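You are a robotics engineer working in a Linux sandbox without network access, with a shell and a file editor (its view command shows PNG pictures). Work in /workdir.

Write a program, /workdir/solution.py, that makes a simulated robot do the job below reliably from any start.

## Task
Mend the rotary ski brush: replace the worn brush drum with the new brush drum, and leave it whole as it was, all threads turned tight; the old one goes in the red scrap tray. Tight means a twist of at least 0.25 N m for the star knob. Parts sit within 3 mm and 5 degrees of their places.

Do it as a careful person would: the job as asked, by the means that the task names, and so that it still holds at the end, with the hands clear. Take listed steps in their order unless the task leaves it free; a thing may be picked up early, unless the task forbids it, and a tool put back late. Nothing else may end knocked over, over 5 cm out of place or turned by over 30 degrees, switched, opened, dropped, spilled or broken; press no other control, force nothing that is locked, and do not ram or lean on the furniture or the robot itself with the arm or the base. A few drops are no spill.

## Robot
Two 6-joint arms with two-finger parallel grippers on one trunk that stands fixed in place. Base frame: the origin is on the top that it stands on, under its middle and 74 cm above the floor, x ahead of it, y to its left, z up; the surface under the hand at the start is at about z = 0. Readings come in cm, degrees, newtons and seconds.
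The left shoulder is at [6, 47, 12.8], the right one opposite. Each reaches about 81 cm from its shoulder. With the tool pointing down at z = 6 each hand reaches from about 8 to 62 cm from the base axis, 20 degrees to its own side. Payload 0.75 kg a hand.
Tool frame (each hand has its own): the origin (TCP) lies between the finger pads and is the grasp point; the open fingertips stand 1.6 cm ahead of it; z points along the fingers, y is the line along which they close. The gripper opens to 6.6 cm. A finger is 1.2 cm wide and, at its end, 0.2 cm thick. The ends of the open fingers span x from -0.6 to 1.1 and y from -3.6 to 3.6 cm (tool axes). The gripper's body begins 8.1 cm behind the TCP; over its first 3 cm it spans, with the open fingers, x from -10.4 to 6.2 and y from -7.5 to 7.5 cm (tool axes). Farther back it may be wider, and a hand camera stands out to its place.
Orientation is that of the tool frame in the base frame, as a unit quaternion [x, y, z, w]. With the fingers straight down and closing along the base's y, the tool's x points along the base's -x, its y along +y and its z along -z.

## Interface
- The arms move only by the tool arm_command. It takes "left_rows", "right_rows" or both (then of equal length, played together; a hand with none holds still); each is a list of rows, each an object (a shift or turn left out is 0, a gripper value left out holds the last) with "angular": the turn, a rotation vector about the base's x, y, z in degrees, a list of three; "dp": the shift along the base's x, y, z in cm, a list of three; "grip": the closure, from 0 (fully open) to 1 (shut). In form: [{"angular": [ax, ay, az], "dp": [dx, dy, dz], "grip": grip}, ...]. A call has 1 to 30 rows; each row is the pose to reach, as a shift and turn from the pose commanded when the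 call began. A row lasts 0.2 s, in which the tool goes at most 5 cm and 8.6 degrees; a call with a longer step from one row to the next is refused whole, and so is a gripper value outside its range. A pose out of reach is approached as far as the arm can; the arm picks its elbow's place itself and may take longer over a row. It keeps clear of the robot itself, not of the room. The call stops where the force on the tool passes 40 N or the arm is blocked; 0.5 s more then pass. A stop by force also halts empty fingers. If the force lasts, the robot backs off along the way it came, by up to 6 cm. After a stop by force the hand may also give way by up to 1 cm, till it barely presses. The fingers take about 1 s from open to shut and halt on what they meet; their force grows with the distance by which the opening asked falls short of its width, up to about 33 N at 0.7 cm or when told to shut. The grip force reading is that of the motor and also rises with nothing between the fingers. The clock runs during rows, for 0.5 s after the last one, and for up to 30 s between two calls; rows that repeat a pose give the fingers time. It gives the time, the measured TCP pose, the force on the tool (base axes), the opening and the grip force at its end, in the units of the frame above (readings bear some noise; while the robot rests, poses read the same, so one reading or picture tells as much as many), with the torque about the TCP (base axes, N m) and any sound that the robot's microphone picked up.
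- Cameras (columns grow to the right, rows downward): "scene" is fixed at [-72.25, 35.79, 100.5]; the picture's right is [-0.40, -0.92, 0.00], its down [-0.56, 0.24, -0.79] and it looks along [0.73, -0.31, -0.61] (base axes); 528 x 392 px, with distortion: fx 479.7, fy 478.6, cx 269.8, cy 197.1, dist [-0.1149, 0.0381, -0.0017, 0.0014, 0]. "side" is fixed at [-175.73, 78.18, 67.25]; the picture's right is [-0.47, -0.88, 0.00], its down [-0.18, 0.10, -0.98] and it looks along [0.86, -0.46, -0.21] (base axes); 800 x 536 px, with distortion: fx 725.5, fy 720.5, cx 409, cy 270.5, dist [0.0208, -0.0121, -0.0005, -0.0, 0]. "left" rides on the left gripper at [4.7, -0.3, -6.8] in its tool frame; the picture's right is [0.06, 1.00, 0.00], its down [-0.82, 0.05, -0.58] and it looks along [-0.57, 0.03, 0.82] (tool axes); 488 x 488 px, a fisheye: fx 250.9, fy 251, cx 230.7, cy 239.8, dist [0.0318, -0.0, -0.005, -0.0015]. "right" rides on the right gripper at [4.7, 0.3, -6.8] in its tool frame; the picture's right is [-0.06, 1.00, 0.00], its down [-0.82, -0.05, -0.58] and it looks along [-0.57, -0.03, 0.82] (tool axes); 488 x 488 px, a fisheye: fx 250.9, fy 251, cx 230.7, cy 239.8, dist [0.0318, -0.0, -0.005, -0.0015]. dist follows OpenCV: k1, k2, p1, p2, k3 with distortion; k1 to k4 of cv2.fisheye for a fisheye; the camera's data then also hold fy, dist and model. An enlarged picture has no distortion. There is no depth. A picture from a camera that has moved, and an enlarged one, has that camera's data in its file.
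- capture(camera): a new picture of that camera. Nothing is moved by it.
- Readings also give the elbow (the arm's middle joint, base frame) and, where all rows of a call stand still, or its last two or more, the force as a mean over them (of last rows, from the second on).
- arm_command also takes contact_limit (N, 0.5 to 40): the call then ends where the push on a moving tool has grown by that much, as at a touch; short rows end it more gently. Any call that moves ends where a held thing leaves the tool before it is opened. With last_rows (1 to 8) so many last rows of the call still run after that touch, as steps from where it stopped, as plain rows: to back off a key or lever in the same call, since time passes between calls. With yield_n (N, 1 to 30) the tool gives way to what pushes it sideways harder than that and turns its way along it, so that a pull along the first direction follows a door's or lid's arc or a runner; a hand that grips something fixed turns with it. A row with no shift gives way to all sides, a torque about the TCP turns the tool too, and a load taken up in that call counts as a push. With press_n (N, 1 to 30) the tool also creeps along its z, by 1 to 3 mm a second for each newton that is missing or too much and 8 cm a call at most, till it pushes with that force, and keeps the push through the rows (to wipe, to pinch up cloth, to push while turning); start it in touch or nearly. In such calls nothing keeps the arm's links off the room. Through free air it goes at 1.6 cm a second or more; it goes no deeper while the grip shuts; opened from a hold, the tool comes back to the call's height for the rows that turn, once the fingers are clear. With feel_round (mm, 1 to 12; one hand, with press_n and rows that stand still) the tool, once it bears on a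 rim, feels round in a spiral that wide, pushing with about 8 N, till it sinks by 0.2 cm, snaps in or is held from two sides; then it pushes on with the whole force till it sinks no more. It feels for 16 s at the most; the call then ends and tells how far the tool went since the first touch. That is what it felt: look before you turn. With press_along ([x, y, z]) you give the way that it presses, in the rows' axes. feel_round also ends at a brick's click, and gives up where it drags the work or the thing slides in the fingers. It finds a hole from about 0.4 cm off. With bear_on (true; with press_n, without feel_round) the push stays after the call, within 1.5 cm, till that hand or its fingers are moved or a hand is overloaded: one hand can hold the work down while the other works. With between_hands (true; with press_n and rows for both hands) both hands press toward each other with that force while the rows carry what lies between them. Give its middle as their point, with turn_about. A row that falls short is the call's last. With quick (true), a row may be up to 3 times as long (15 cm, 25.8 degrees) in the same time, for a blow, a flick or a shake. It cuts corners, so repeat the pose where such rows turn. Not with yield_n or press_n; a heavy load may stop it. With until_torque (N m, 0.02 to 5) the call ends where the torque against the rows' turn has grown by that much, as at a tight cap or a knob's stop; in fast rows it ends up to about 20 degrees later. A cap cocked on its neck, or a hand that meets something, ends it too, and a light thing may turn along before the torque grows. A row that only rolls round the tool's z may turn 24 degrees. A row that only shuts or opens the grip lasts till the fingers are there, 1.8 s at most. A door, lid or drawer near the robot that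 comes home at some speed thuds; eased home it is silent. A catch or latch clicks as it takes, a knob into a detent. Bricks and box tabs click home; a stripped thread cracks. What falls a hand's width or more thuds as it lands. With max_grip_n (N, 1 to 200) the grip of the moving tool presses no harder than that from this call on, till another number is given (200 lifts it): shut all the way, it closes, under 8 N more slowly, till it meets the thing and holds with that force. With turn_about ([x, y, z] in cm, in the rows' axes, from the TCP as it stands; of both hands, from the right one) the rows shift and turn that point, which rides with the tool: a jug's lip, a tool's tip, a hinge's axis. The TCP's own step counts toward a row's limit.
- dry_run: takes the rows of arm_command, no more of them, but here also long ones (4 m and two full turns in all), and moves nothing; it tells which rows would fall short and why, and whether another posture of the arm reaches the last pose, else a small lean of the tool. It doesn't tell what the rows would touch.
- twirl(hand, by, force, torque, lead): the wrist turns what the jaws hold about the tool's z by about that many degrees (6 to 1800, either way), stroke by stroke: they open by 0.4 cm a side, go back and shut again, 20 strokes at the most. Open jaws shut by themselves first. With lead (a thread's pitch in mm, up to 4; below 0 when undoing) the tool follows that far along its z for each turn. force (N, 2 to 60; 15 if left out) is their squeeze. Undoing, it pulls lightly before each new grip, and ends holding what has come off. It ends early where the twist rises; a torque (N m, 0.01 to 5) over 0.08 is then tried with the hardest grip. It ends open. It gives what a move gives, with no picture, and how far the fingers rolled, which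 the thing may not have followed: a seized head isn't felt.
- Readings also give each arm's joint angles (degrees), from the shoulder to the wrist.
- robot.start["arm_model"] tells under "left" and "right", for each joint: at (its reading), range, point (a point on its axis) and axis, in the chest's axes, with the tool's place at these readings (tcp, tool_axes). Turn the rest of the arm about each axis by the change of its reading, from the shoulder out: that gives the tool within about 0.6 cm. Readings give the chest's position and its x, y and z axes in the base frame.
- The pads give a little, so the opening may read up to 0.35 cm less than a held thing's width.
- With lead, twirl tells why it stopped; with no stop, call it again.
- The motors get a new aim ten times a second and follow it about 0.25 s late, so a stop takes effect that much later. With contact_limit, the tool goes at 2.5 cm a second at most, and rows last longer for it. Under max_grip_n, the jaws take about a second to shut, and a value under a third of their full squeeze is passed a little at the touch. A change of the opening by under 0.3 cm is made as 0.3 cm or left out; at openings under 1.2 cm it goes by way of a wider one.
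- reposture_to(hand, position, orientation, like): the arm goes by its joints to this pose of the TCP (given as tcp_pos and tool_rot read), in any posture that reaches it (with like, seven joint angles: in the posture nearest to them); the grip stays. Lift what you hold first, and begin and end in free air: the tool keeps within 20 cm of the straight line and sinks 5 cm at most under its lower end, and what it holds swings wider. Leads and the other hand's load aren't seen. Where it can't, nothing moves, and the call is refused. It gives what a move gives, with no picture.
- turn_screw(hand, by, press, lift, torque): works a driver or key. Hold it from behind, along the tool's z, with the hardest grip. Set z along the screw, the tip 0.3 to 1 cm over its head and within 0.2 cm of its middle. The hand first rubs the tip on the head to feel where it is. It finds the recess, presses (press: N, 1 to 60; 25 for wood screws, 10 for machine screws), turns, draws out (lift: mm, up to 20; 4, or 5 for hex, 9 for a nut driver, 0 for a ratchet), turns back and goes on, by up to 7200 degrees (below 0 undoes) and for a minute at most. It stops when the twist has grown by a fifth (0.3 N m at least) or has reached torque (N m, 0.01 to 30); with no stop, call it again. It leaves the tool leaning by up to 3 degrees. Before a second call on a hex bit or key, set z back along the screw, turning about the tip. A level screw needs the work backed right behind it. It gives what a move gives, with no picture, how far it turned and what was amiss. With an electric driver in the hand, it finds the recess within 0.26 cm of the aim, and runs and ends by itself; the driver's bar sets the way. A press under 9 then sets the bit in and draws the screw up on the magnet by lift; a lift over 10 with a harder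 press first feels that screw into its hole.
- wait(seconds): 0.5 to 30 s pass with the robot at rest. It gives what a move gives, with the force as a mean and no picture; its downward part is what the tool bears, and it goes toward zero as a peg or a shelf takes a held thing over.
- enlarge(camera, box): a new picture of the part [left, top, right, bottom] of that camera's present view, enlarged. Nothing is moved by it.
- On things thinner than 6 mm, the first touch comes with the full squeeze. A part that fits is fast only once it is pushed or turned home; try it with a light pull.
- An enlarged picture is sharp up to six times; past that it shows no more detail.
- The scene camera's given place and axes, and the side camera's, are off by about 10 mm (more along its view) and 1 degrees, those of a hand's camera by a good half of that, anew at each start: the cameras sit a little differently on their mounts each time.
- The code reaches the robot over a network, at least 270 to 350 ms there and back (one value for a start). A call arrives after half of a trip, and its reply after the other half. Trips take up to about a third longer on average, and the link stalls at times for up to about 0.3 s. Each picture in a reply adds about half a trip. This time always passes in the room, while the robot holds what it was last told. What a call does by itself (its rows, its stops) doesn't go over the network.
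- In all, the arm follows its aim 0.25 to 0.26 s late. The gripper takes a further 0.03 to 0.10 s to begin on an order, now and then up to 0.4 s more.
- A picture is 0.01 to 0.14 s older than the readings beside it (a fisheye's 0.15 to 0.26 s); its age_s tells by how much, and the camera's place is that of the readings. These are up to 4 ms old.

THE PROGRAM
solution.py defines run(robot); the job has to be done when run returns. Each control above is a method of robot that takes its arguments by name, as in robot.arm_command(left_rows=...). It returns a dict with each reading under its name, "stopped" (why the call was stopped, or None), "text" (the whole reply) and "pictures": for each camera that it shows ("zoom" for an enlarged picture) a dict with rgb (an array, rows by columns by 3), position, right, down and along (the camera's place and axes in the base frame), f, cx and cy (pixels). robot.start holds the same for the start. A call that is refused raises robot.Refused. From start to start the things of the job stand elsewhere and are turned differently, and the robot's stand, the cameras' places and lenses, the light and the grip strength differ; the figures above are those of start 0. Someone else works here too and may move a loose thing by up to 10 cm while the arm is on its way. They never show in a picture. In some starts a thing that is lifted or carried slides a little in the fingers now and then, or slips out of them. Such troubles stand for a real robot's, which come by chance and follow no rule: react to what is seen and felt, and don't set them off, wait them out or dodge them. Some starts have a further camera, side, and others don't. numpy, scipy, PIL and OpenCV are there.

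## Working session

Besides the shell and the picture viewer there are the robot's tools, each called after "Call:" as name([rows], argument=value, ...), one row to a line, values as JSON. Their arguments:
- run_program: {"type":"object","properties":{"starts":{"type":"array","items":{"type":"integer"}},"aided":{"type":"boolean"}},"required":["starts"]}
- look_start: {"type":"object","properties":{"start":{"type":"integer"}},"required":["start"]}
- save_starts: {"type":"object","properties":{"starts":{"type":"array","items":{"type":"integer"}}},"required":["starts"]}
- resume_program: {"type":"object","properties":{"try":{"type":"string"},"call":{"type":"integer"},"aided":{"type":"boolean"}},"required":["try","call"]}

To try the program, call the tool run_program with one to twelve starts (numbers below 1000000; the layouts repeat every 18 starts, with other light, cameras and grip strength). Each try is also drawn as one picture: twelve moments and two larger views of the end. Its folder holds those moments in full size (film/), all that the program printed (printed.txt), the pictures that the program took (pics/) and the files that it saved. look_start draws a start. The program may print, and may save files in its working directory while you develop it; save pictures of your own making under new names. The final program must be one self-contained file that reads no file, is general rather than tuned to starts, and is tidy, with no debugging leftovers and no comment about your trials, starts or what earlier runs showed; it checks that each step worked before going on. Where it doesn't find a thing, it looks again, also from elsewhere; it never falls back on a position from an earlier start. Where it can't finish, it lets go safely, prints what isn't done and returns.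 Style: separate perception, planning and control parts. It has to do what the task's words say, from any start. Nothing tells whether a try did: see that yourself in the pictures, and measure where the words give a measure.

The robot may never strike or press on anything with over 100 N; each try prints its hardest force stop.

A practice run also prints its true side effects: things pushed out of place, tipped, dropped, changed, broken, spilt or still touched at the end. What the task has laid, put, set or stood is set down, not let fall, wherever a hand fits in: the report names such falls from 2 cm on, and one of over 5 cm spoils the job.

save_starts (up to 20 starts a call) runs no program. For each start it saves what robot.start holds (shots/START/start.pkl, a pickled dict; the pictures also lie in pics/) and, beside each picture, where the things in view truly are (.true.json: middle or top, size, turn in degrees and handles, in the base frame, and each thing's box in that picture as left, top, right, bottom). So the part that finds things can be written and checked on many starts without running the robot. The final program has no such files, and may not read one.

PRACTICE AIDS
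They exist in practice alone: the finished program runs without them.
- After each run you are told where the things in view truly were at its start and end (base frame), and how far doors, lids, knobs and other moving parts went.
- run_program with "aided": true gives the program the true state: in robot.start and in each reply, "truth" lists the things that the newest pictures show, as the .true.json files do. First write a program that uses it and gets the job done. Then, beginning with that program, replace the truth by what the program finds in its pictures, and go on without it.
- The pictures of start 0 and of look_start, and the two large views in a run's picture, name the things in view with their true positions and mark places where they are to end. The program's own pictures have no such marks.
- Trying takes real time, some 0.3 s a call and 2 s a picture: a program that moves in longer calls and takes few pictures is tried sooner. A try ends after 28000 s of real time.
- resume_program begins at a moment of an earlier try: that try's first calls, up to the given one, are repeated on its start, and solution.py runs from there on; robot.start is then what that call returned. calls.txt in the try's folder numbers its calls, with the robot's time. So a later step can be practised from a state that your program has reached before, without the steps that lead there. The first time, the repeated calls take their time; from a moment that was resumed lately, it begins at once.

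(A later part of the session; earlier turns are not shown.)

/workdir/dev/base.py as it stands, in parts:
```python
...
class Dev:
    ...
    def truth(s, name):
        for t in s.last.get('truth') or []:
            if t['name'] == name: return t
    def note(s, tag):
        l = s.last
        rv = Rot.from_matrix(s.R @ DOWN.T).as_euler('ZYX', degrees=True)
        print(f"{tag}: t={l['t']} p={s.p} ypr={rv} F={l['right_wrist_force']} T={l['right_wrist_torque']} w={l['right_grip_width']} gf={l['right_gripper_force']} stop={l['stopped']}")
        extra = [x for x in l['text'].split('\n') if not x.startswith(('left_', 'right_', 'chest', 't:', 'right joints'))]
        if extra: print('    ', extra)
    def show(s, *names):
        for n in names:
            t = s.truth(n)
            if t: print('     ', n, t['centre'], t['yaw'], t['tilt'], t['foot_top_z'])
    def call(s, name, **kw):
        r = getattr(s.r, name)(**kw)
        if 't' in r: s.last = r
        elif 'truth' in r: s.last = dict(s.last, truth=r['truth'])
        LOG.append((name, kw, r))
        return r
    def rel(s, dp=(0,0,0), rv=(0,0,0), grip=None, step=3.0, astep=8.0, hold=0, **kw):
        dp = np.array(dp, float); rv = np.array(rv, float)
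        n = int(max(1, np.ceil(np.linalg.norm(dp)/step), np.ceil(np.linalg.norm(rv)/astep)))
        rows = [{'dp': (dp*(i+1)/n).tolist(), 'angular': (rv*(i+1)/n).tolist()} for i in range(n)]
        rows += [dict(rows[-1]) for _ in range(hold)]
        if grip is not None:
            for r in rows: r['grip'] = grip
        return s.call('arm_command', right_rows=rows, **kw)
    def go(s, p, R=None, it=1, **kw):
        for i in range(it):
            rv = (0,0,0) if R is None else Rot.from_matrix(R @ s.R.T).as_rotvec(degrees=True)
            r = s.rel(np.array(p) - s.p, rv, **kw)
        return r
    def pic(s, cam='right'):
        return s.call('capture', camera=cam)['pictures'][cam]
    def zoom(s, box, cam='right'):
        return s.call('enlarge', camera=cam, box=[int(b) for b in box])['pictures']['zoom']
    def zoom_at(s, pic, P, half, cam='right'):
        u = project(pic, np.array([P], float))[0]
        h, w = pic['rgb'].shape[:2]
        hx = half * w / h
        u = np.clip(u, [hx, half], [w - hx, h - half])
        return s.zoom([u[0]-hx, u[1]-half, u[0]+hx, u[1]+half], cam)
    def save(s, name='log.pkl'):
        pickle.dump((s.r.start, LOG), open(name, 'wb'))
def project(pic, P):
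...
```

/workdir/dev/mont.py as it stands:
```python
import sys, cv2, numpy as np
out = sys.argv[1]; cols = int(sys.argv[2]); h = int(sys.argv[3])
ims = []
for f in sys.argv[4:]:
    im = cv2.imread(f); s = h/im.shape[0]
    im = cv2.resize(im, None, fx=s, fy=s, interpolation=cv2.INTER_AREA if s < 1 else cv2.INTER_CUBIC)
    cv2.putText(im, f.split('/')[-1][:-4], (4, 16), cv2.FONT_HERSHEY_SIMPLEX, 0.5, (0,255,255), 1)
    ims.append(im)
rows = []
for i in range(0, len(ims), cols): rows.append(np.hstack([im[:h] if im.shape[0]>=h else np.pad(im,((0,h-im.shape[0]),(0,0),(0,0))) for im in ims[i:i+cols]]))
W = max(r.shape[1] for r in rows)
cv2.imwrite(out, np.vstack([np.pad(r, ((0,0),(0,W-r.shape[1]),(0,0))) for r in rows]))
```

```bash
cd /workdir; head -30 runs/006_start0/printed.txt | cut -c1-260; python3 dev/mont.py tmp/m.png 2 536 shots/{0,3,6,2}/pics/000_side.png
```

```text
S [  3.5 -16.3]
a: t=2.1 p=[ 22.04 -31.95  26.19] ypr=[ 0.23 -0.23 -0.57] F=[3.8, 1.3, 3.2] T=[-0.04, 0.09, 0.07] w=6.59 gf=0.0 stop=None
20 70 [ 12.84 -28.21  16.  ] 
20 75 [ 11.18 -27.68  16.  ] 
20 78 [ 10.16 -27.44  16.  ]  row 1 (row 1: the arm would meet the robot's body; short by 1.0 cm and 2.0 degrees; no clear posture reaches the last pose from here; it does with the tool turned by [-9.0, 12.0, 0.0] degrees about the base axes)
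20 82 [  8.78 -27.19  16.  ]  row 1 (row 1: the arm would meet the robot's body; short by 2.6 cm and 6.0 degrees; no clear posture reaches the last pose from here; it does with the tool turned by [-10.0, 11.0, 0.0] degrees about the base axes)
20 88 [  6.7  -27.01  16.  ]  row 1 (row 1: the arm would meet the robot's body; short by 5.0 cm and 11.0 degrees; no clear posture reaches the last pose from here; it does with the tool turned by [0.0, 15.0, 0.0] degrees about the base axes)
20 95 [  4.26 -27.08  16.  ]  row 1 (row 1: the arm would meet the robot's body; short by 7.6 cm and 17.0 degrees; no clear posture reaches the last pose from here; it does with the tool turned by [-1.0, 30.0, 0.0] degrees about the base axes)
20 105 [  0.82 -27.68  16.  ]  row 1 (row 1: the arm would meet the robot's body; short by 10.8 cm and 23.0 degrees; no clear posture reaches the last pose from here)
20 120 [ -4.   -29.68  16.  ]  row 1 (row 1: the arm would meet the robot's body; short by 15.2 cm and 33.0 degrees; no clear posture reaches the last pose from here)
20 140 [ -9.32 -34.14  16.  ]  row 1 (row 1: the arm would meet the robot's body; short by 20.0 cm and 43.0 degrees; no clear posture reaches the last pose from here)
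20 -70 [ 12.84 -65.79  16.  ]  row 1 (row 1: the arm would meet the robot's body; short by 3.1 cm and 3.0 degrees; no clear posture reaches the last pose from here; it does with the tool turned by [-12.0, 9.0, 0.0] degrees about the base axes)
20 -80 [  9.47 -66.7   16.  ]  row 1 (row 1: the arm would meet the robot's body; short by 7.7 cm and 8.0 degrees; no clear posture reaches the last pose from here; it does with the tool turned by [-23.0, 19.0, -1.0] degrees about the base axes)
20 -100 [  2.53 -66.7   16.  ]  row 1 (row 1: the arm would meet the robot's body; short by 14.7 cm and 18.0 degrees; no clear posture reaches the last pose from here)
31 70 [ 16.6  -17.87  16.  ] 
31 75 [ 14.02 -17.06  16.  ] 
31 78 [ 12.45 -16.68  16.  ]  row 1 (row 1: the arm would meet the robot's body; short by 1.5 cm and 3.0 degrees; no clear posture reaches the last pose from here; it does with the tool turned by [-9.0, 12.0, 0.0] degrees about the base axes)
31 82 [ 10.31 -16.3   16.  ]  row 1 (row 1: the arm would meet the robot's body; short by 4.8 cm and 9.0 degrees; no clear posture reaches the last pose from here; it does with the tool turned by [1.0, 15.0, 0.0] degrees about the base axes)
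31 88 [  7.08 -16.02  16.  ]  row 1 (row 1: the arm would meet the robot's body; short by 8.4 cm and 16.0 degrees; no clear posture reaches the last pose from here; it does with the tool turned by [1.0, 30.0, 0.0] degrees about the base axes)
31 95 [  3.3  -16.12  16.  ]  row 1 (row 1: the arm would meet the robot's body; short by 12.3 cm and 22.0 degrees; no clear posture reaches the last pose from here)
31 105 [ -2.02 -17.06  16.  ]  row 1 (row 1: the arm would meet the robot's body; short by 16.9 cm and 29.0 degrees; no clear posture reaches the last pose from here)
31 120 [ -9.5  -20.15  16.  ]  row 1 (row 1: the arm would meet the robot's body; short by 22.8 cm and 39.0 degrees; no clear posture reaches the last pose from here)
31 140 [-17.75 -27.07  16.  ]  row 1 (row 1: the arm would meet the robot's body; short by 29.2 cm and 50.0 degrees; no clear posture reaches the last pose from here)
31 -70 [ 16.6  -76.13  16.  ]  row 1 (row 1: the arm would meet the robot's body; short by 5.6 cm and 5.0 degrees; no clear posture reaches the last pose from here; it does with the tool turned by [-12.0, 9.0, 0.0] degrees about the base axes)
31 -80 [ 11.38 -77.53  16.  ]  row 1 (row 1: the arm would meet the robot's body; short by 13.5 cm and 11.0 degrees; no clear posture reaches the last pose from here; it does with the tool turned by [-23.0, 19.0, -1.0] degrees about the base axes)
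31 -100 [  0.62 -77.53  16.  ]  row 1 (row 1: the arm would meet the robot's body; short by 23.8 cm and 23.0 degrees; no clear posture reaches the last pose from here)
45 70 [21.39 -4.71 16.  ] 
45 75 [17.65 -3.53 16.  ] 
45 78 [15.36 -2.98 16.  ]  row 1 (row 1: the arm would meet the robot's body; short by 2.7 cm and 3.0 degrees; no clear posture reaches the last pose from here; it does with the tool turned by [-9.0, 12.0, 0.0] degrees about the base axes)
45 82 [12.26 -2.44 16.  ]  row 1 (row 1: the arm would meet the robot's body; short by 8.8 cm and 11.0 degrees; no clear posture reaches the last pose from here; it does with the tool turned by [1.0, 15.0, 0.0] degrees about the base axes)
```

View /workdir/tmp/m.png

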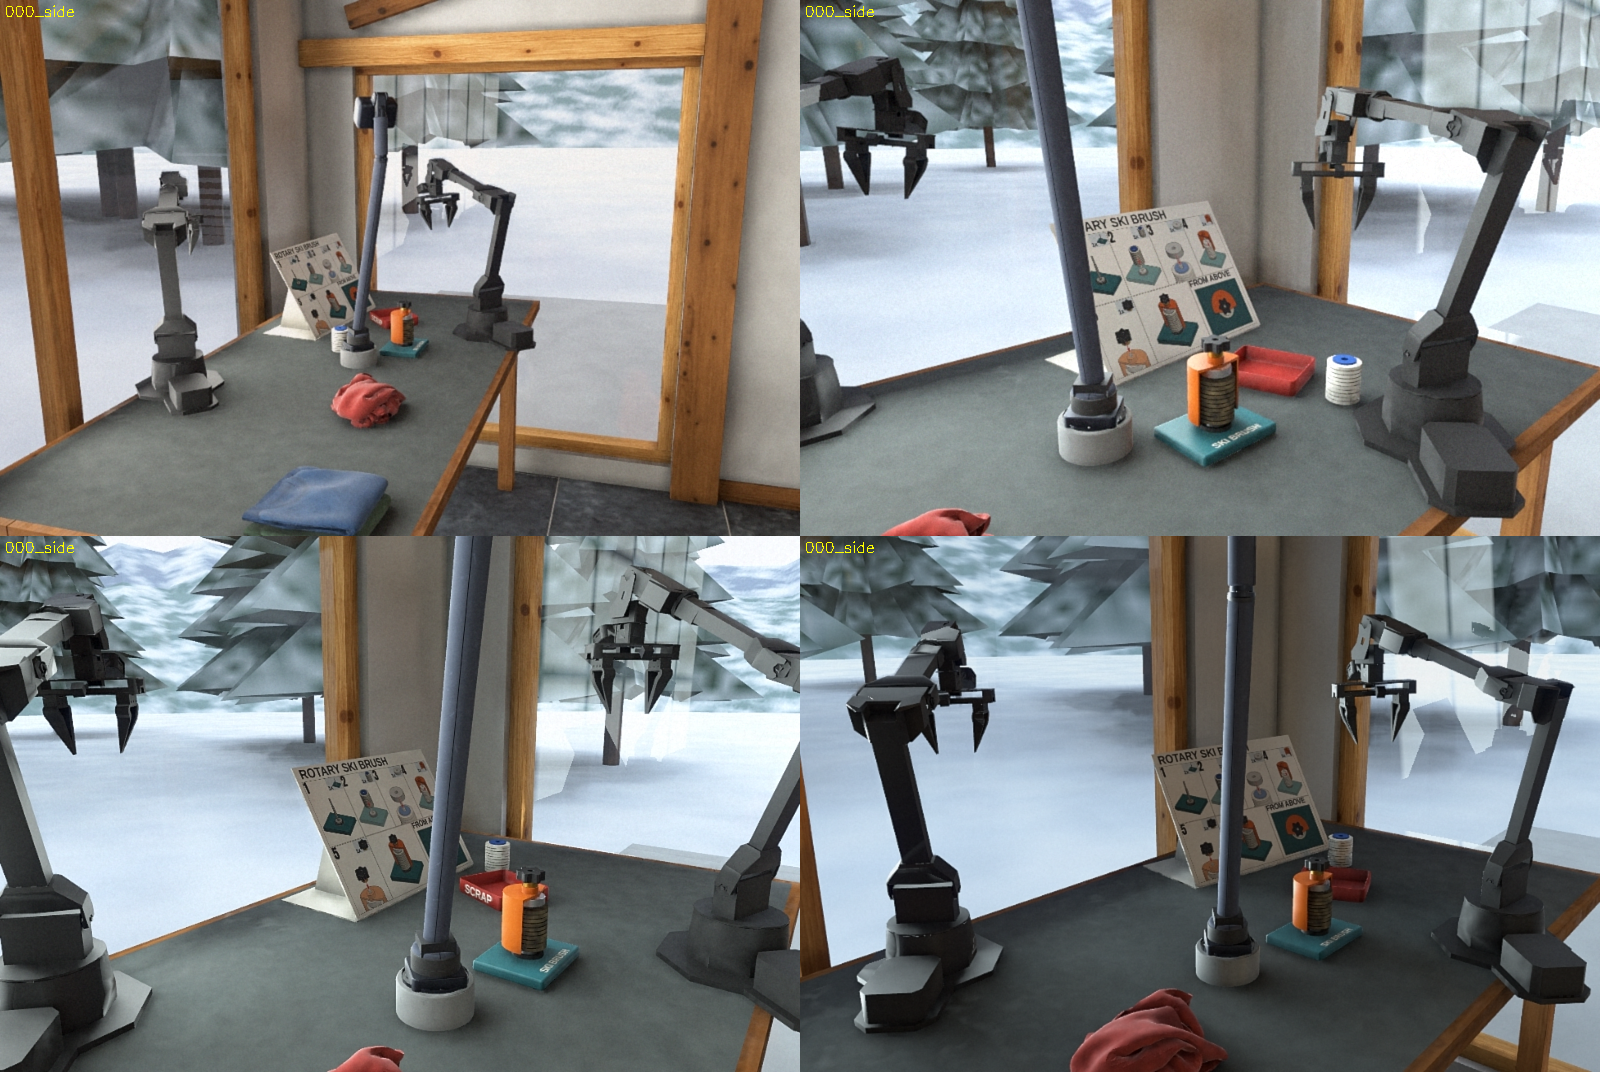

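```bash
cd /workdir; cat >> dev/base.py <<'EOF'
def lean(az, tilt, roll=0):
    """wrist toward azimuth az, tool tilted from straight down; camera (tool x) below the tool when roll=180, above when 0"""
    a = np.radians(az); t = np.radians(tilt)
    z = np.array([-np.cos(a)*np.sin(t), -np.sin(a)*np.sin(t), -np.cos(t)])
    x = np.array([-np.cos(a)*np.cos(t), -np.sin(a)*np.cos(t), np.sin(t)])
    R = np.stack([x, np.cross(z, x), z], 1)
    return R @ Rot.from_euler('z', roll, degrees=True).as_matrix()
EOF
cat > dev/e4.py <<'EOF'
def run(robot):
    d = Dev(robot)
    S = np.array(d.truth('star knob')['centre'][:2])
    print('S', S)
    R = lean(-14, 20)
    d.go([S[0]+4, S[1]-2, 24], R); d.note('a'); print(d.last['right_joint angles'])
    d.go([S[0], S[1], 19], R, it=2); d.note('b'); print(d.last['right_joint angles'])
    p = d.pic(); d.zoom_at(p, [*S, 12], 80)
    print('knob predicted px', project(p, [[*S, 14.7]]))
    d.go([S[0], S[1], 14.6], R, it=2, step=1); d.note('c'); print(d.last['right_joint angles'])
    p = d.pic(); d.zoom_at(p, [*S, 14], 110)
    print('knob predicted px', project(p, [[*S, 14.7]]))
    sc = robot.start['pictures']['scene']; sd = robot.start['pictures']['side']
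    d.zoom_at(sc, [*S, 14], 32, 'scene');  d.zoom_at(sd, [*S, 14], 45, 'side')
    d.rel(grip=1.0); d.note('grip')
    d.pic()
    for i in range(5):
        d.rel([0,0,0.4], step=0.2, hold=2); d.note('lift'); d.pic('scene'); d.show('star knob', 'brush stand')
    d.save()
EOF
cat dev/base.py dev/e4.py > solution.py
```

```text
(no output)
```

Call:
run_program(starts=[6], aided=true)

```text
start 6: the program ran to its end; ended at 24 s after 23 calls; force stops 0; side effects: sb knob is still touched; picture: runs/007_start6/film.png
truly, at the start (base frame, cm): new brush drum middle [55.6, -25.6, 3.5], turned 0.0 degrees; clamp disc middle [10.6, -16.3, 10.4], turned -45.0 degrees; dust guard middle [11.5, -15.4, 7.8], turned -45.0 degrees; star knob middle [10.6, -16.3, 13.5], turned -45.0 degrees; worn brush drum middle [10.6, -16.3, 6.3], turned -45.0 degrees; scrap top [39.5, -21.8, 0.4], turned -160.0 degrees; red scrap tray middle [39.5, -21.8, 1.5], turned -160.0 degrees
truly, at the end (base frame, cm): new brush drum middle [55.6, -25.6, 3.5], turned 0.0 degrees; clamp disc middle [10.7, -16.8, 10.6], turned -43.0 degrees; dust guard middle [11.5, -15.9, 8.0], turned -43.0 degrees; star knob middle [10.7, -16.9, 13.7], turned -41.0 degrees; worn brush drum middle [10.6, -16.7, 6.5], turned -43.0 degrees; scrap top [39.5, -21.8, 0.4], turned -160.0 degrees; brush stand middle [10.6, -16.7, 6.8], turned -43.0 degrees; red scrap tray middle [39.5, -21.8, 1.5], turned -160.0 degrees
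S [ 10.6 -16.3]
a: t=2.7 p=[ 14.84 -18.55  24.29] ypr=[-13.74  19.13   0.01] F=[0.2, 0.3, 4.4] T=[-0.06, -0.05, 0.11] w=6.6 gf=0.1 stop=None
[60.5, -9.6, 0.0, 100.0, 18.4, 94.7, 74.9]
b: t=5.2 p=[ 10.37 -16.32  18.79] ypr=[-14.31  20.03  -0.43] F=[-1.0, -0.8, 0.4] T=[0.03, -0.08, 0.0] w=6.6 gf=0.0 stop=None
[69.2, -8.1, 0.0, 109.2, 20.1, 82.2, 80.1]
knob predicted px [[235.35 221.  ]]
c: t=9.1 p=[ 10.67 -16.24  14.59] ypr=[-13.99  20.32   0.06] F=[-0.2, 1.7, 3.4] T=[-0.15, 0.0, -0.05] w=6.6 gf=0.1 stop=None
[68.6, -5.8, 0.0, 115.1, 21.0, 74.4, 76.2]
knob predicted px [[228.01 237.7 ]]
grip: t=12.8 p=[ 10.48 -16.64  14.48] ypr=[-14.08  20.53  -1.04] F=[-0.7, -4.8, 8.3] T=[-0.03, -0.05, 0.04] w=3.75 gf=32.9 stop=None
lift: t=14.9 p=[ 10.46 -16.64  14.47] ypr=[-14.08  20.53  -1.04] F=[-2.9, -6.5, -2.6] T=[0.31, -0.09, -0.07] w=3.75 gf=32.9 stop=None
      star knob [10.7, -16.1, 13.6] -45.0 1 [12.4, 14.8]
      brush stand [10.7, -16.2, 6.7] -45.0 1 [0.0, 13.3]
lift: t=17.0 p=[ 10.41 -16.71  14.47] ypr=[-14.14  20.49  -1.4 ] F=[-4.1, -4.2, -11.5] T=[0.41, -0.03, -0.02] w=3.75 gf=33.3 stop=None
      star knob [10.7, -16.2, 13.6] -45.0 0 [12.4, 14.7]
      brush stand [10.6, -16.2, 6.6] -45.0 0 [0.0, 13.3]
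lift: t=19.2 p=[ 10.32 -16.86  14.44] ypr=[-14.    20.31  -1.93] F=[-5.6, -4.8, -15.5] T=[0.29, 0.07, 0.12] w=3.73 gf=33.1 stop=None
      star knob [10.6, -16.3, 13.5] -44.0 0 [12.4, 14.7]
      brush stand [10.6, -16.3, 6.6] -44.0 0 [0.0, 13.2]
lift: t=21.4 p=[ 10.37 -17.04  14.53] ypr=[-14.1   20.13  -2.52] F=[-3.3, -3.0, -20.4] T=[0.26, 0.09, 0.1] w=3.73 gf=32.6 stop=None
      star knob [10.7, -16.5, 13.6] -44.0 0 [12.4, 14.7]
      brush stand [10.6, -16.5, 6.6] -44.0 0 [0.0, 13.3]
lift: t=23.6 p=[ 10.3  -17.28  14.7 ] ypr=[-15.03  20.1   -3.73] F=[-4.0, -6.2, -19.8] T=[-0.27, 0.22, -0.07] w=3.58 gf=33.0 stop=None
      star knob [10.7, -16.8, 13.7] -41.0 1 [12.5, 14.9]
      brush stand [10.6, -16.7, 6.8] -43.0 1 [0.0, 13.5]
```

```bash
cd /workdir; ls runs/007_start6/pics/*.png | tr '\n' ' '; python3 dev/mont.py tmp/m.png 3 440 $(ls runs/007_start6/pics/*.png | grep -v 000_ | head -6)
```

```text
runs/007_start6/pics/000_left.png runs/007_start6/pics/000_right.png runs/007_start6/pics/000_scene.png runs/007_start6/pics/000_side.png runs/007_start6/pics/005_right.png runs/007_start6/pics/006_zoom.png runs/007_start6/pics/009_right.png runs/007_start6/pics/010_zoom.png runs/007_start6/pics/011_zoom.png runs/007_start6/pics/013_zoom.png runs/007_start6/pics/015_right.png runs/007_start6/pics/017_scene.png runs/007_start6/pics/019_scene.png runs/007_start6/pics/021_scene.png runs/007_start6/pics/023_scene.png runs/007_start6/pics/025_scene.png 
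```

View /workdir/tmp/m.png

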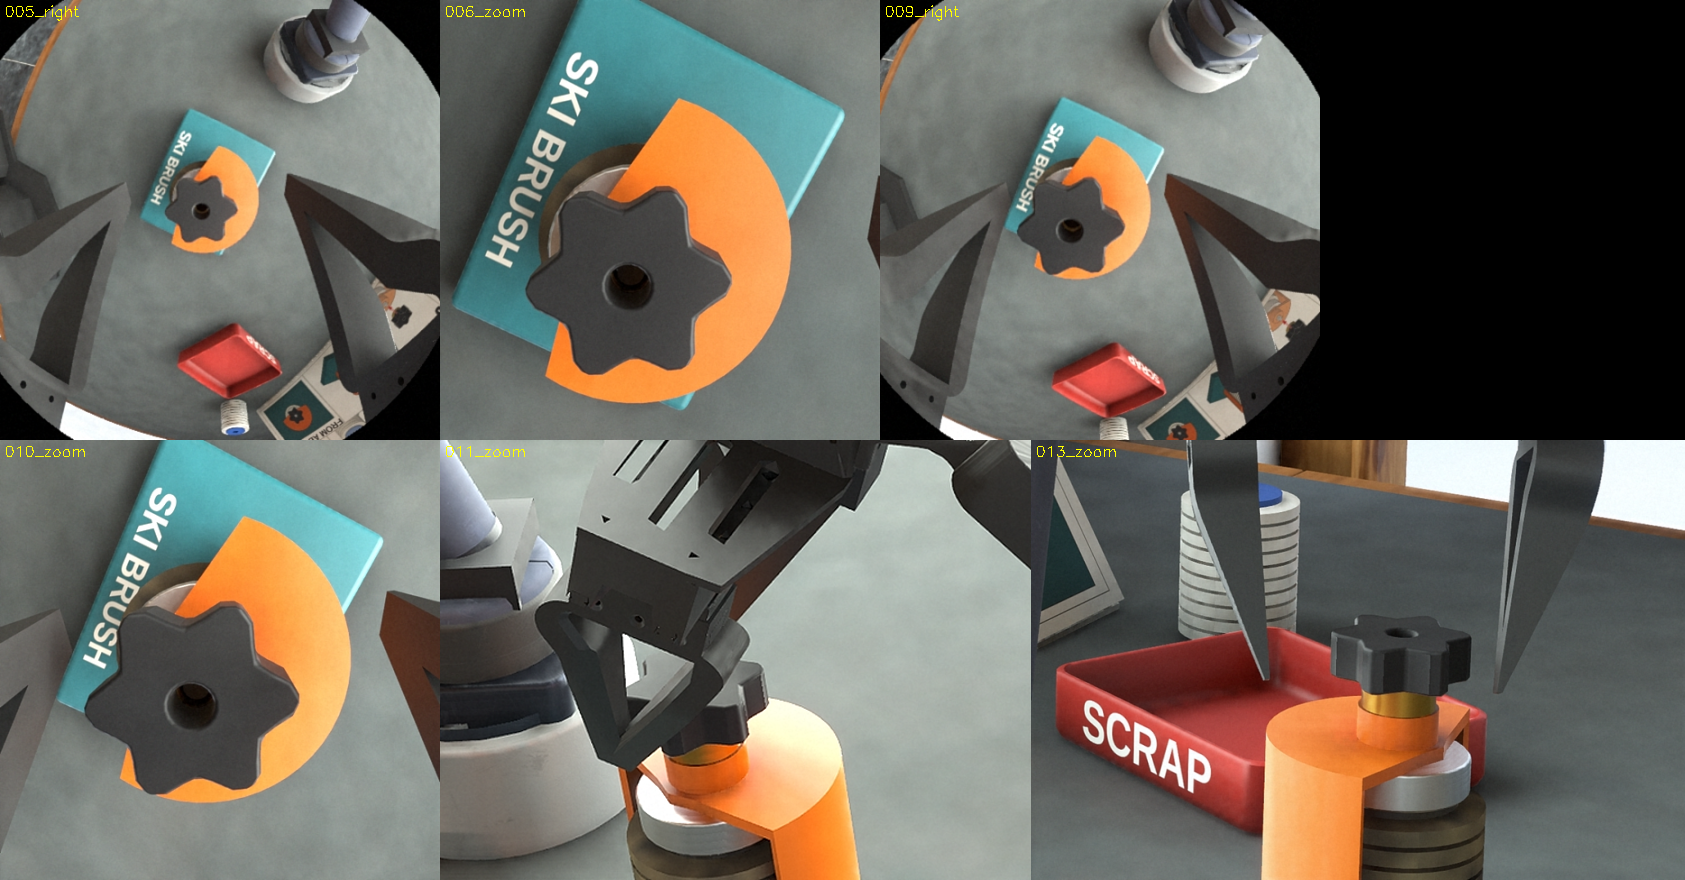

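```bash
cd /workdir
cat > dev/e5.py <<'EOF'
def run(robot):
    d = Dev(robot)
    S = np.array(d.truth('star knob')['centre'][:2])
    R = lean(-14, 36)
    d.go([S[0]+4, S[1]-2, 24], R); d.note('a'); print(d.last['right_joint angles'])
    d.go([S[0], S[1], 20], R, it=2); d.note('b'); print(d.last['right_joint angles'])
    cmd = np.zeros(3); p0 = d.p
    for ax in range(3):
        for sg in (1, -1, -1, 1):
            out = []
            for k in range(4):
                dp = np.zeros(3); dp[ax] = 0.1*sg; cmd += dp
                d.rel(dp); out.append(f"{cmd[ax]:+.1f}:{(d.p-p0)*10}")
            print(ax, ' '.join(out))
    def dither(amp, ang, n=12):
        rows = []
        for i in range(n):
            a = (1 - i/(n-1)) * (-1)**i
            rows.append({'dp': (a*amp*np.array([1., .8, 1.])).tolist(), 'angular': (a*ang*np.array([1., 1., 1.])).tolist()})
        d.call('arm_command', right_rows=rows)
    for amp, ang in ((0.5, 0), (1.0, 0), (1.0, 2.0)):
        for k in range(4):
            dp = np.array([[2,0,0],[-2,0,0],[0,-2,2],[0,2,-2]][k], float)
            d.rel(dp); d.rel(-dp); a = d.p - p0
            dither(amp, ang); print(amp, ang, a*10, (d.p-p0)*10, d.last['right_wrist_force'], Rot.from_matrix(d.R @ R.T).as_rotvec(degrees=True))
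    d.save()
EOF
cat dev/base.py dev/e5.py > solution.py
```

```text
(no output)
```

Call:
run_program(starts=[3], aided=true)

```text
start 3: the program ran to its end; ended at 126 s after 87 calls; force stops 0; side effects: none; picture: runs/008_start3/film.png
truly, at the start (base frame, cm): new brush drum middle [16.2, -36.3, 3.5], turned 112.0 degrees; clamp disc middle [3.5, -16.3, 10.4], turned -45.0 degrees; dust guard middle [4.4, -15.4, 7.8], turned -45.0 degrees; star knob middle [3.5, -16.3, 13.5], turned -45.0 degrees; worn brush drum middle [3.5, -16.3, 6.3], turned -45.0 degrees; scrap top [24.4, -24.6, 0.4], turned 66.0 degrees; red scrap tray middle [24.4, -24.6, 1.5], turned 66.0 degrees; leaflet middle [41.3, -4.0, 13.3], turned -38.0 degrees; brush stand middle [3.5, -16.3, 6.6], turned -45.0 degrees
truly, at the end (base frame, cm): new brush drum middle [16.2, -36.3, 3.5], turned 112.0 degrees; clamp disc middle [3.5, -16.3, 10.4], turned -45.0 degrees; dust guard middle [4.4, -15.4, 7.8], turned -45.0 degrees; star knob middle [3.5, -16.3, 13.5], turned -45.0 degrees; worn brush drum middle [3.5, -16.3, 6.3], turned -45.0 degrees; scrap top [24.4, -24.6, 0.4], turned 66.0 degrees; brush stand middle [3.5, -16.3, 6.6], turned -45.0 degrees; red scrap tray middle [24.4, -24.6, 1.5], turned 66.0 degrees; leaflet middle [41.3, -4.0, 13.3], turned -38.0 degrees
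a: t=2.8 p=[  7.82 -18.4   24.24] ypr=[-14.15  34.62   0.16] F=[0.9, -0.9, 2.4] T=[-0.05, -0.05, 0.13] w=6.6 gf=0.0 stop=None
[63.6, -13.3, 0.0, 108.4, 33.8, 92.6, 76.9]
b: t=5.5 p=[  3.47 -16.32  19.83] ypr=[-14.56  36.23  -0.53] F=[1.4, -0.1, 1.8] T=[-0.08, -0.01, 0.13] w=6.6 gf=0.0 stop=None
[72.2, -10.9, 0.0, 115.2, 36.7, 80.8, 78.8]
0 +0.1:[ 0.2  0.2 -0.6] +0.2:[ 0.  -0.1 -0.7] +0.3:[ 0.  -0.3 -0.9] +0.4:[-0.4 -0.5 -1.2]
0 +0.3:[-0.2 -0.4 -1.6] +0.2:[-0.1 -0.1 -1.6] +0.1:[ 0.2  0.2 -1.5] +0.0:[-0.5  0.9 -1.9]
0 -0.1:[-1.2  1.3 -1.9] -0.2:[-2.5  1.7 -2. ] -0.3:[-2.9  1.7 -2.1] -0.4:[-4.3  1.8 -2.4]
0 -0.3:[-4.4  1.7 -2.4] -0.2:[-4.6  1.3 -2.8] -0.1:[-4.6  1.  -2.8] -0.0:[-3.5  0.5 -2.7]
1 +0.1:[-3.4  0.4 -2.7] +0.2:[-3.5  0.2 -2.6] +0.3:[-3.4  0.4 -2.8] +0.4:[-3.1  1.6 -2.8]
1 +0.3:[-3.   1.9 -2.7] +0.2:[-3.   2.  -2.7] +0.1:[-3.   2.  -2.6] +0.0:[-3.   2.  -2.6]
1 -0.1:[-3.3  1.2 -3. ] -0.2:[-3.4  0.6 -3.3] -0.3:[-4.  -1.  -2.7] -0.4:[-3.8 -1.5 -3.1]
1 -0.3:[-3.7 -1.7 -3.1] -0.2:[-3.7 -1.7 -3.1] -0.1:[-3.6 -1.6 -3. ] -0.0:[-3.5 -1.4 -2.7]
2 +0.1:[-3.4 -0.9 -2. ] +0.2:[-3.2 -0.2 -1.1] +0.3:[-3.3 -0.4  0.4] +0.4:[-3.6 -0.3  1.6]
2 +0.3:[-3.6 -0.2  1.8] +0.2:[-3.   0.8  1.7] +0.1:[-2.8  1.2  1.6] +0.0:[-2.5  1.6  1.1]
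2 -0.1:[-2.7  1.7  0. ] -0.2:[-2.4  1.6 -1.4] -0.3:[-2.4  1.6 -1.9] -0.4:[-2.3  1.8 -2.9]
2 -0.3:[-2.3  1.8 -3.1] -0.2:[-2.6  0.8 -3.2] -0.1:[-2.8  0.4 -3.1] -0.0:[-2.8  0.4 -3. ]
0.5 0 [-0.9  3.  -4. ] [-1.8  0.9 -4.7] [2.3, 4.1, -0.3] [-1.17  0.58 -0.22]
0.5 0 [-4.  -1.4 -1.9] [-2.1  0.2 -2.5] [0.5, -1.1, 0.8] [-1.01  0.67 -0.51]
0.5 0 [-1.8 -1.8  0.5] [-1.9  0.3 -2.6] [0.4, 1.0, -0.2] [-1.1   0.57 -0.37]
0.5 0 [-3.6  3.6 -3.8] [-2.6 -0.2 -4.2] [1.4, -1.0, -0.5] [-1.19  0.69 -0.33]
1.0 0 [ 0.8  1.  -3.2] [-3.2  0.1 -3.9] [-0.6, 1.6, -0.8] [-1.16  0.68 -0.22]
1.0 0 [-4.8 -0.7 -2. ] [-2.5  1.7 -4. ] [1.7, 3.0, -0.4] [-1.03  0.56 -0.51]
1.0 0 [-3.2 -2.8  1.4] [-3.5 -0.3 -2.9] [-2.5, -3.7, -0.9] [-0.96  0.55 -0.29]
1.0 0 [-4.   5.9 -5.5] [-2.5  1.9 -3.6] [0.3, 3.2, -1.3] [-1.05  0.67 -0.25]
1.0 2.0 [-1.8  1.3 -2.7] [-3.3 -1.2 -2.6] [-1.1, -3.7, -0.9] [-0.77  0.85 -0.21]
1.0 2.0 [-5.5 -1.6 -2.1] [-3.8 -0.3 -1.6] [-1.6, -2.5, -2.2] [-0.92  0.51 -0.17]
1.0 2.0 [-0.9 -1.  -0.4] [-4.4  0.6 -2.3] [-2.0, -0.4, -0.4] [-0.91  0.65 -0.18]
1.0 2.0 [-3.4  1.7 -4.2] [-2.3  0.9 -2.8] [-0.5, -0.9, -0.3] [-0.83  0.64 -0.32]
```

```bash
cd /workdir; cat > dev/e6.py <<'EOF'
def run(robot):
    d = Dev(robot)
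    S = np.array(d.truth('star knob')['centre'][:2])
    data = []
    def shot(tag):
        p = d.pic(); z = d.zoom([130, 110, 350, 330]); data.append((tag, dict(d.last), p, z))
    R = lean(-14, 36)
    d.go([S[0]+4, S[1]-2, 24], R)
    d.go([S[0], S[1], 24], R, it=2); shot('high')
    d.go([S[0], S[1], 17], R, it=2); shot('mid')
    for g in (0.3, 0.6, 1.0, 0.0):
        d.rel(grip=g); p = d.pic()
        data.append((f'grip{g}', dict(d.last), p, d.zoom([110, 130, 370, 390])))
        if g == 0.6: d.zoom([170, 150, 310, 290])
    for az, tl in ((-14, 50), (-55, 50), (25, 50), (-14, 50), (-55, 50), (25, 50), (-14, 36)):
        d.go([S[0], S[1], 17.5], lean(az, tl), it=2); d.note(f'{az} {tl}'); print(d.last['right_joint angles']); shot(f'{az}_{tl}')
    d.go([S[0]+8, S[1]-2, 22], lean(-14, 0), it=2); p = d.pic(); data.append(('v', dict(d.last), p, d.zoom_at(p, [*S, 6], 90)))
    sc = robot.start['pictures']['scene']; sd = robot.start['pictures']['side']
    d.zoom_at(sc, [*S, 7], 34, 'scene');  d.zoom_at(sd, [*S, 7], 60, 'side')
    d.go([S[0]+12, S[1]-8, 22], lean(-14, 36), it=1); sc = d.pic('scene'); sd = d.pic('side')
    d.zoom_at(sc, d.p+[5,0,6], 70, 'scene');  d.zoom_at(sd, d.p+[5,0,6], 110, 'side')
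    pickle.dump(data, open('data.pkl', 'wb')); d.save()
EOF
cat dev/base.py dev/e6.py > solution.py
```

```text
(no output)
```

Call:
run_program(starts=[3,6,1,9], aided=true)

```text
start 3: the program ran to its end; ended at 64 s after 61 calls; force stops 0; side effects: none; picture: runs/009_start3/film.png
truly, at the start (base frame, cm): new brush drum middle [16.2, -36.3, 3.5], turned 112.0 degrees; clamp disc middle [3.5, -16.3, 10.4], turned -45.0 degrees; dust guard middle [4.4, -15.4, 7.8], turned -45.0 degrees; star knob middle [3.5, -16.3, 13.5], turned -45.0 degrees; worn brush drum middle [3.5, -16.3, 6.3], turned -45.0 degrees; scrap top [24.4, -24.6, 0.4], turned 66.0 degrees; red scrap tray middle [24.4, -24.6, 1.5], turned 66.0 degrees; leaflet middle [41.3, -4.0, 13.3], turned -38.0 degrees; brush stand middle [3.5, -16.3, 6.6], turned -45.0 degrees
truly, at the end (base frame, cm): new brush drum middle [16.2, -36.3, 3.5], turned 112.0 degrees; clamp disc middle [3.5, -16.3, 10.4], turned -45.0 degrees; dust guard middle [4.4, -15.4, 7.8], turned -45.0 degrees; star knob middle [3.5, -16.3, 13.5], turned -45.0 degrees; worn brush drum middle [3.5, -16.3, 6.3], turned -45.0 degrees; scrap top [24.4, -24.6, 0.4], turned 66.0 degrees; red scrap tray middle [24.4, -24.6, 1.5], turned 66.0 degrees; brush stand middle [3.5, -16.3, 6.6], turned -45.0 degrees; leaflet middle [41.3, -4.0, 13.3], turned -38.0 degrees
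-14 50: t=25.0 p=[  3.41 -16.34  17.55] ypr=[-13.13  50.34   0.68] F=[-0.9, 0.1, 2.7] T=[-0.04, -0.13, -0.12] w=6.6 gf=0.2 stop=None
[65.4, -6.4, 0.0, 122.1, 50.0, 81.5, 63.0]
-55 50: t=29.3 p=[  3.36 -16.44  17.15] ypr=[-55.95  49.65  -0.85] F=[1.6, 2.6, -2.5] T=[0.02, 0.08, 0.1] w=6.6 gf=0.1 stop=None
[71.3, -26.9, 0.0, 140.9, 56.4, 47.7, 93.8]
25 50: t=34.9 p=[  3.55 -16.4   17.52] ypr=[25.07 50.14 -0.39] F=[-0.6, -4.8, 0.0] T=[-0.11, 0.06, -0.01] w=6.6 gf=0.0 stop=None
[73.0, 9.9, 0.0, 101.7, 35.7, 104.4, 45.3]
-14 50: t=39.2 p=[  3.58 -16.32  17.43] ypr=[-14.58  49.8   -0.31] F=[2.5, 4.8, 0.6] T=[-0.08, -0.01, 0.1] w=6.6 gf=0.1 stop=None
[65.3, -6.4, 0.0, 122.0, 49.6, 81.1, 64.0]
-55 50: t=43.7 p=[  3.3 -16.4  17.6] ypr=[-54.52  49.9    0.54] F=[-0.7, -0.5, 1.0] T=[0.05, -0.07, -0.09] w=6.6 gf=0.0 stop=None
[71.5, -27.5, 0.0, 140.5, 56.0, 47.8, 93.9]
25 50: t=48.8 p=[  3.64 -16.28  17.41] ypr=[25.35 50.26 -0.11] F=[-0.8, -5.2, -0.8] T=[-0.11, 0.12, -0.01] w=6.6 gf=0.0 stop=None
[72.9, 10.3, 0.0, 101.4, 35.8, 104.4, 44.9]
-14 36: t=53.3 p=[  3.3  -16.37  17.39] ypr=[-13.79  35.58   0.28] F=[1.9, 5.1, 1.1] T=[-0.07, -0.06, 0.09] w=6.6 gf=0.0 stop=None
[72.8, -9.9, 0.0, 118.9, 36.8, 76.4, 76.0]

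start 6: the program ran to its end; ended at 59 s after 61 calls; force stops 0; side effects: none; picture: runs/009_start6/film.png
truly, at the start (base frame, cm): new brush drum middle [55.6, -25.6, 3.5], turned 0.0 degrees; clamp disc middle [10.6, -16.3, 10.4], turned -45.0 degrees; dust guard middle [11.5, -15.4, 7.8], turned -45.0 degrees; star knob middle [10.6, -16.3, 13.5], turned -45.0 degrees; worn brush drum middle [10.6, -16.3, 6.3], turned -45.0 degrees; scrap top [39.5, -21.8, 0.4], turned -160.0 degrees; red scrap tray middle [39.5, -21.8, 1.5], turned -160.0 degrees
truly, at the end (base frame, cm): new brush drum middle [55.6, -25.6, 3.5], turned 0.0 degrees; clamp disc middle [10.6, -16.3, 10.4], turned -45.0 degrees; dust guard middle [11.5, -15.4, 7.8], turned -45.0 degrees; star knob middle [10.6, -16.3, 13.5], turned -45.0 degrees; worn brush drum middle [10.6, -16.3, 6.3], turned -45.0 degrees; scrap top [39.5, -21.8, 0.4], turned -160.0 degrees; brush stand middle [10.6, -16.3, 6.6], turned -45.0 degrees; red scrap tray middle [39.5, -21.8, 1.5], turned -160.0 degrees; leaflet middle [52.3, -0.1, 13.3], turned -44.0 degrees
-14 50: t=22.4 p=[ 10.53 -16.27  17.53] ypr=[-13.64  49.96   0.36] F=[-0.2, 1.1, 2.7] T=[-0.13, 0.01, 0.05] w=6.6 gf=0.1 stop=None
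[54.3, 0.0, 0.0, 114.5, 45.5, 89.4, 57.5]
-55 50: t=26.7 p=[ 10.47 -16.37  17.3 ] ypr=[-55.29  50.17  -0.39] F=[1.6, 1.0, -2.7] T=[0.02, 0.08, 0.02] w=6.6 gf=0.1 stop=None
[53.7, -19.9, 0.0, 135.4, 57.0, 60.2, 80.5]
25 50: t=31.6 p=[ 10.65 -16.36  17.58] ypr=[25.14 50.46 -0.03] F=[-3.3, -6.2, -0.7] T=[-0.07, 0.0, -0.06] w=6.6 gf=0.1 stop=None
[63.4, 14.6, 0.0, 95.0, 30.7, 110.9, 38.6]
-14 50: t=35.5 p=[ 10.66 -16.21  17.4 ] ypr=[-14.18  49.72   0.02] F=[4.8, 5.5, -0.6] T=[0.04, -0.09, 0.06] w=6.6 gf=0.1 stop=None
[54.3, 0.2, 0.0, 114.4, 45.3, 89.2, 57.7]
-55 50: t=39.6 p=[ 10.56 -16.26  17.7 ] ypr=[-55.76  50.29   0.18] F=[1.9, 2.0, 3.6] T=[-0.09, 0.03, 0.03] w=6.6 gf=0.0 stop=None
[53.8, -20.5, 0.0, 135.2, 56.9, 59.8, 81.5]
25 50: t=44.8 p=[ 10.62 -16.33  17.41] ypr=[25.06 50.48 -0.19] F=[-4.0, -6.4, -2.9] T=[0.0, -0.02, -0.12] w=6.6 gf=0.0 stop=None
[63.5, 14.8, 0.0, 95.0, 30.7, 110.8, 38.6]
-14 36: t=48.9 p=[ 10.44 -16.26  17.47] ypr=[-14.06  35.76  -0.19] F=[2.2, 6.3, 0.9] T=[-0.13, -0.03, -0.01] w=6.6 gf=0.1 stop=None
[60.6, -4.3, 0.0, 112.8, 34.4, 83.9, 66.9]

start 1: the program ran to its end; ended at 60 s after 61 calls; force stops 0; side effects: none; picture: runs/009_start1/film.png
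truly, at the start (base frame, cm): new brush drum middle [32.2, -25.2, 3.5], turned 38.0 degrees; clamp disc middle [7.1, -12.7, 10.4], turned -45.0 degrees; dust guard middle [7.9, -11.9, 7.8], turned -45.0 degrees; star knob middle [7.1, -12.7, 13.5], turned -45.0 degrees; worn brush drum middle [7.1, -12.7, 6.3], turned -45.0 degrees; scrap top [19.6, -33.8, 0.4], turned -115.0 degrees; red scrap tray middle [19.6, -33.8, 1.5], turned -115.0 degrees
truly, at the end (base frame, cm): new brush drum middle [32.2, -25.2, 3.5], turned 38.0 degrees; clamp disc middle [7.1, -12.7, 10.4], turned -45.0 degrees; dust guard middle [7.9, -11.9, 7.8], turned -45.0 degrees; star knob middle [7.1, -12.7, 13.5], turned -45.0 degrees; worn brush drum middle [7.1, -12.7, 6.3], turned -45.0 degrees; scrap top [19.6, -33.8, 0.4], turned -115.0 degrees; red scrap tray middle [19.6, -33.8, 1.5], turned -115.0 degrees; brush stand middle [7.1, -12.7, 6.6], turned -45.0 degrees; leaflet middle [40.2, 1.2, 13.3], turned -66.0 degrees
-14 50: t=23.0 p=[  7.03 -12.74  17.42] ypr=[-14.39  50.16  -0.39] F=[-0.1, 2.5, 2.8] T=[-0.08, -0.08, -0.03] w=6.6 gf=0.1 stop=None
[62.5, 2.3, 0.0, 112.0, 48.7, 84.4, 63.2]
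-55 50: t=27.2 p=[  7.01 -12.69  17.38] ypr=[-55.58  49.73  -0.29] F=[2.5, 4.2, -0.9] T=[0.03, 0.08, 0.03] w=6.6 gf=0.0 stop=None
[65.9, -17.2, 0.0, 132.7, 57.7, 50.7, 88.2]
25 50: t=32.3 p=[  7.12 -12.74  17.2 ] ypr=[24.99 50.16 -0.55] F=[-2.4, -3.7, -2.2] T=[-0.09, 0.06, -0.02] w=6.6 gf=0.0 stop=None
[69.9, 18.3, 0.0, 90.1, 34.5, 108.7, 44.7]
-14 50: t=36.4 p=[  7.14 -12.72  17.53] ypr=[-14.7   49.96  -0.26] F=[3.6, 5.9, -0.1] T=[-0.09, -0.05, 0.11] w=6.6 gf=0.1 stop=None
[62.4, 2.0, 0.0, 112.0, 48.6, 84.1, 63.5]
-55 50: t=40.5 p=[  7.06 -12.81  17.34] ypr=[-55.49  49.53   0.16] F=[3.7, 5.5, 2.4] T=[-0.1, 0.01, 0.03] w=6.6 gf=0.0 stop=None
[66.1, -17.6, 0.0, 133.0, 57.3, 50.1, 88.5]
25 50: t=45.6 p=[  7.23 -12.83  17.51] ypr=[25.33 50.49  0.06] F=[-2.3, -6.6, -0.9] T=[-0.09, 0.11, -0.02] w=6.6 gf=0.1 stop=None
[69.6, 18.1, 0.0, 89.9, 34.8, 109.3, 44.6]
-14 36: t=49.8 p=[  6.89 -12.7   17.5 ] ypr=[-13.45  35.43   0.17] F=[2.5, 7.0, 0.8] T=[-0.05, -0.08, 0.12] w=6.6 gf=0.0 stop=None
[69.0, -1.3, 0.0, 109.1, 35.8, 79.8, 73.5]

start 9: the program ran to its end; ended at 59 s after 61 calls; force stops 0; side effects: none; picture: runs/009_start9/film.png
truly, at the start (base frame, cm): new brush drum middle [46.7, -31.5, 3.5], turned 107.0 degrees; clamp disc middle [10.6, -16.3, 10.4], turned -45.0 degrees; dust guard middle [11.5, -15.4, 7.8], turned -45.0 degrees; star knob middle [10.6, -16.3, 13.5], turned -45.0 degrees; worn brush drum middle [10.6, -16.3, 6.3], turned -45.0 degrees; scrap top [33.0, -19.4, 0.4], turned 17.0 degrees; red scrap tray middle [33.0, -19.4, 1.5], turned 17.0 degrees; brush stand middle [10.6, -16.3, 6.6], turned -45.0 degrees
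truly, at the end (base frame, cm): new brush drum middle [46.7, -31.5, 3.5], turned 107.0 degrees; clamp disc middle [10.6, -16.3, 10.4], turned -45.0 degrees; dust guard middle [11.5, -15.4, 7.8], turned -45.0 degrees; star knob middle [10.6, -16.3, 13.5], turned -45.0 degrees; worn brush drum middle [10.6, -16.3, 6.3], turned -45.0 degrees; scrap top [33.0, -19.4, 0.4], turned 17.0 degrees; red scrap tray middle [33.0, -19.4, 1.5], turned 17.0 degrees; brush stand middle [10.6, -16.3, 6.6], turned -45.0 degrees; leaflet middle [48.8, 1.5, 13.3], turned -39.0 degrees
-14 50: t=22.5 p=[ 10.55 -16.3   17.51] ypr=[-14.06  50.06  -0.22] F=[0.2, 1.3, 2.4] T=[-0.08, -0.15, -0.11] w=6.6 gf=0.0 stop=None
[54.3, 0.2, 0.0, 114.4, 45.4, 89.8, 57.7]
-55 50: t=26.7 p=[ 10.67 -16.31  17.35] ypr=[-55.26  50.08  -0.31] F=[4.4, 3.9, 1.4] T=[0.02, -0.05, 0.13] w=6.6 gf=0.0 stop=None
[53.3, -19.7, 0.0, 135.2, 57.0, 60.5, 80.3]
25 50: t=31.8 p=[ 10.71 -16.31  17.62] ypr=[24.99 50.16 -0.55] F=[-2.5, -6.5, -1.8] T=[0.08, -0.08, -0.13] w=6.6 gf=0.0 stop=None
[63.6, 14.7, 0.0, 94.6, 30.5, 111.2, 38.9]
-14 50: t=35.7 p=[ 10.64 -16.25  17.43] ypr=[-14.2   49.84   0.24] F=[4.0, 5.5, 0.5] T=[-0.11, -0.04, 0.14] w=6.6 gf=0.1 stop=None
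[54.2, 0.0, 0.0, 114.6, 45.4, 89.1, 57.7]
-55 50: t=39.8 p=[ 10.51 -16.28  17.69] ypr=[-55.36  50.11   0.32] F=[2.7, 2.2, 2.2] T=[-0.08, -0.01, 0.08] w=6.6 gf=0.0 stop=None
[53.9, -20.6, 0.0, 135.2, 56.7, 59.9, 81.5]
25 50: t=44.9 p=[ 10.62 -16.37  17.39] ypr=[25.06 50.41 -0.47] F=[-2.9, -6.9, -1.1] T=[-0.02, -0.01, -0.1] w=6.6 gf=0.0 stop=None
[63.6, 14.8, 0.0, 95.1, 30.5, 110.8, 38.6]
-14 36: t=49.0 p=[ 10.48 -16.34  17.44] ypr=[-14.14  35.55  -0.07] F=[2.4, 6.9, 0.8] T=[-0.11, -0.02, 0.02] w=6.6 gf=0.1 stop=None
[60.5, -4.5, 0.0, 113.0, 34.4, 83.7, 66.9]
```

```bash
cd /workdir; python3 - <<'EOF'
import pickle, cv2, numpy as np
rows=[]
for s in (3,6,1,9):
    D=pickle.load(open(f'runs/009_start{s}/data.pkl','rb'))
    print([d[0] for d in D])
    ims=[cv2.resize(D[i][3]['rgb'][:,:,::-1],(330,330),interpolation=cv2.INTER_AREA) for i in (0,1,3,5,7,13)]
    rows.append(np.hstack(ims))
cv2.imwrite('tmp/m.png',np.vstack(rows[:3]))
EOF
python3 dev/mont.py tmp/m2.png 2 500 $(ls runs/009_start6/pics/*zoom.png | tail -4)
```

```text
['high', 'mid', 'grip0.3', 'grip0.6', 'grip1.0', 'grip0.0', '-14_50', '-55_50', '25_50', '-14_50', '-55_50', '25_50', '-14_36', 'v']
['high', 'mid', 'grip0.3', 'grip0.6', 'grip1.0', 'grip0.0', '-14_50', '-55_50', '25_50', '-14_50', '-55_50', '25_50', '-14_36', 'v']
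['high', 'mid', 'grip0.3', 'grip0.6', 'grip1.0', 'grip0.0', '-14_50', '-55_50', '25_50', '-14_50', '-55_50', '25_50', '-14_36', 'v']
['high', 'mid', 'grip0.3', 'grip0.6', 'grip1.0', 'grip0.0', '-14_50', '-55_50', '25_50', '-14_50', '-55_50', '25_50', '-14_36', 'v']
```

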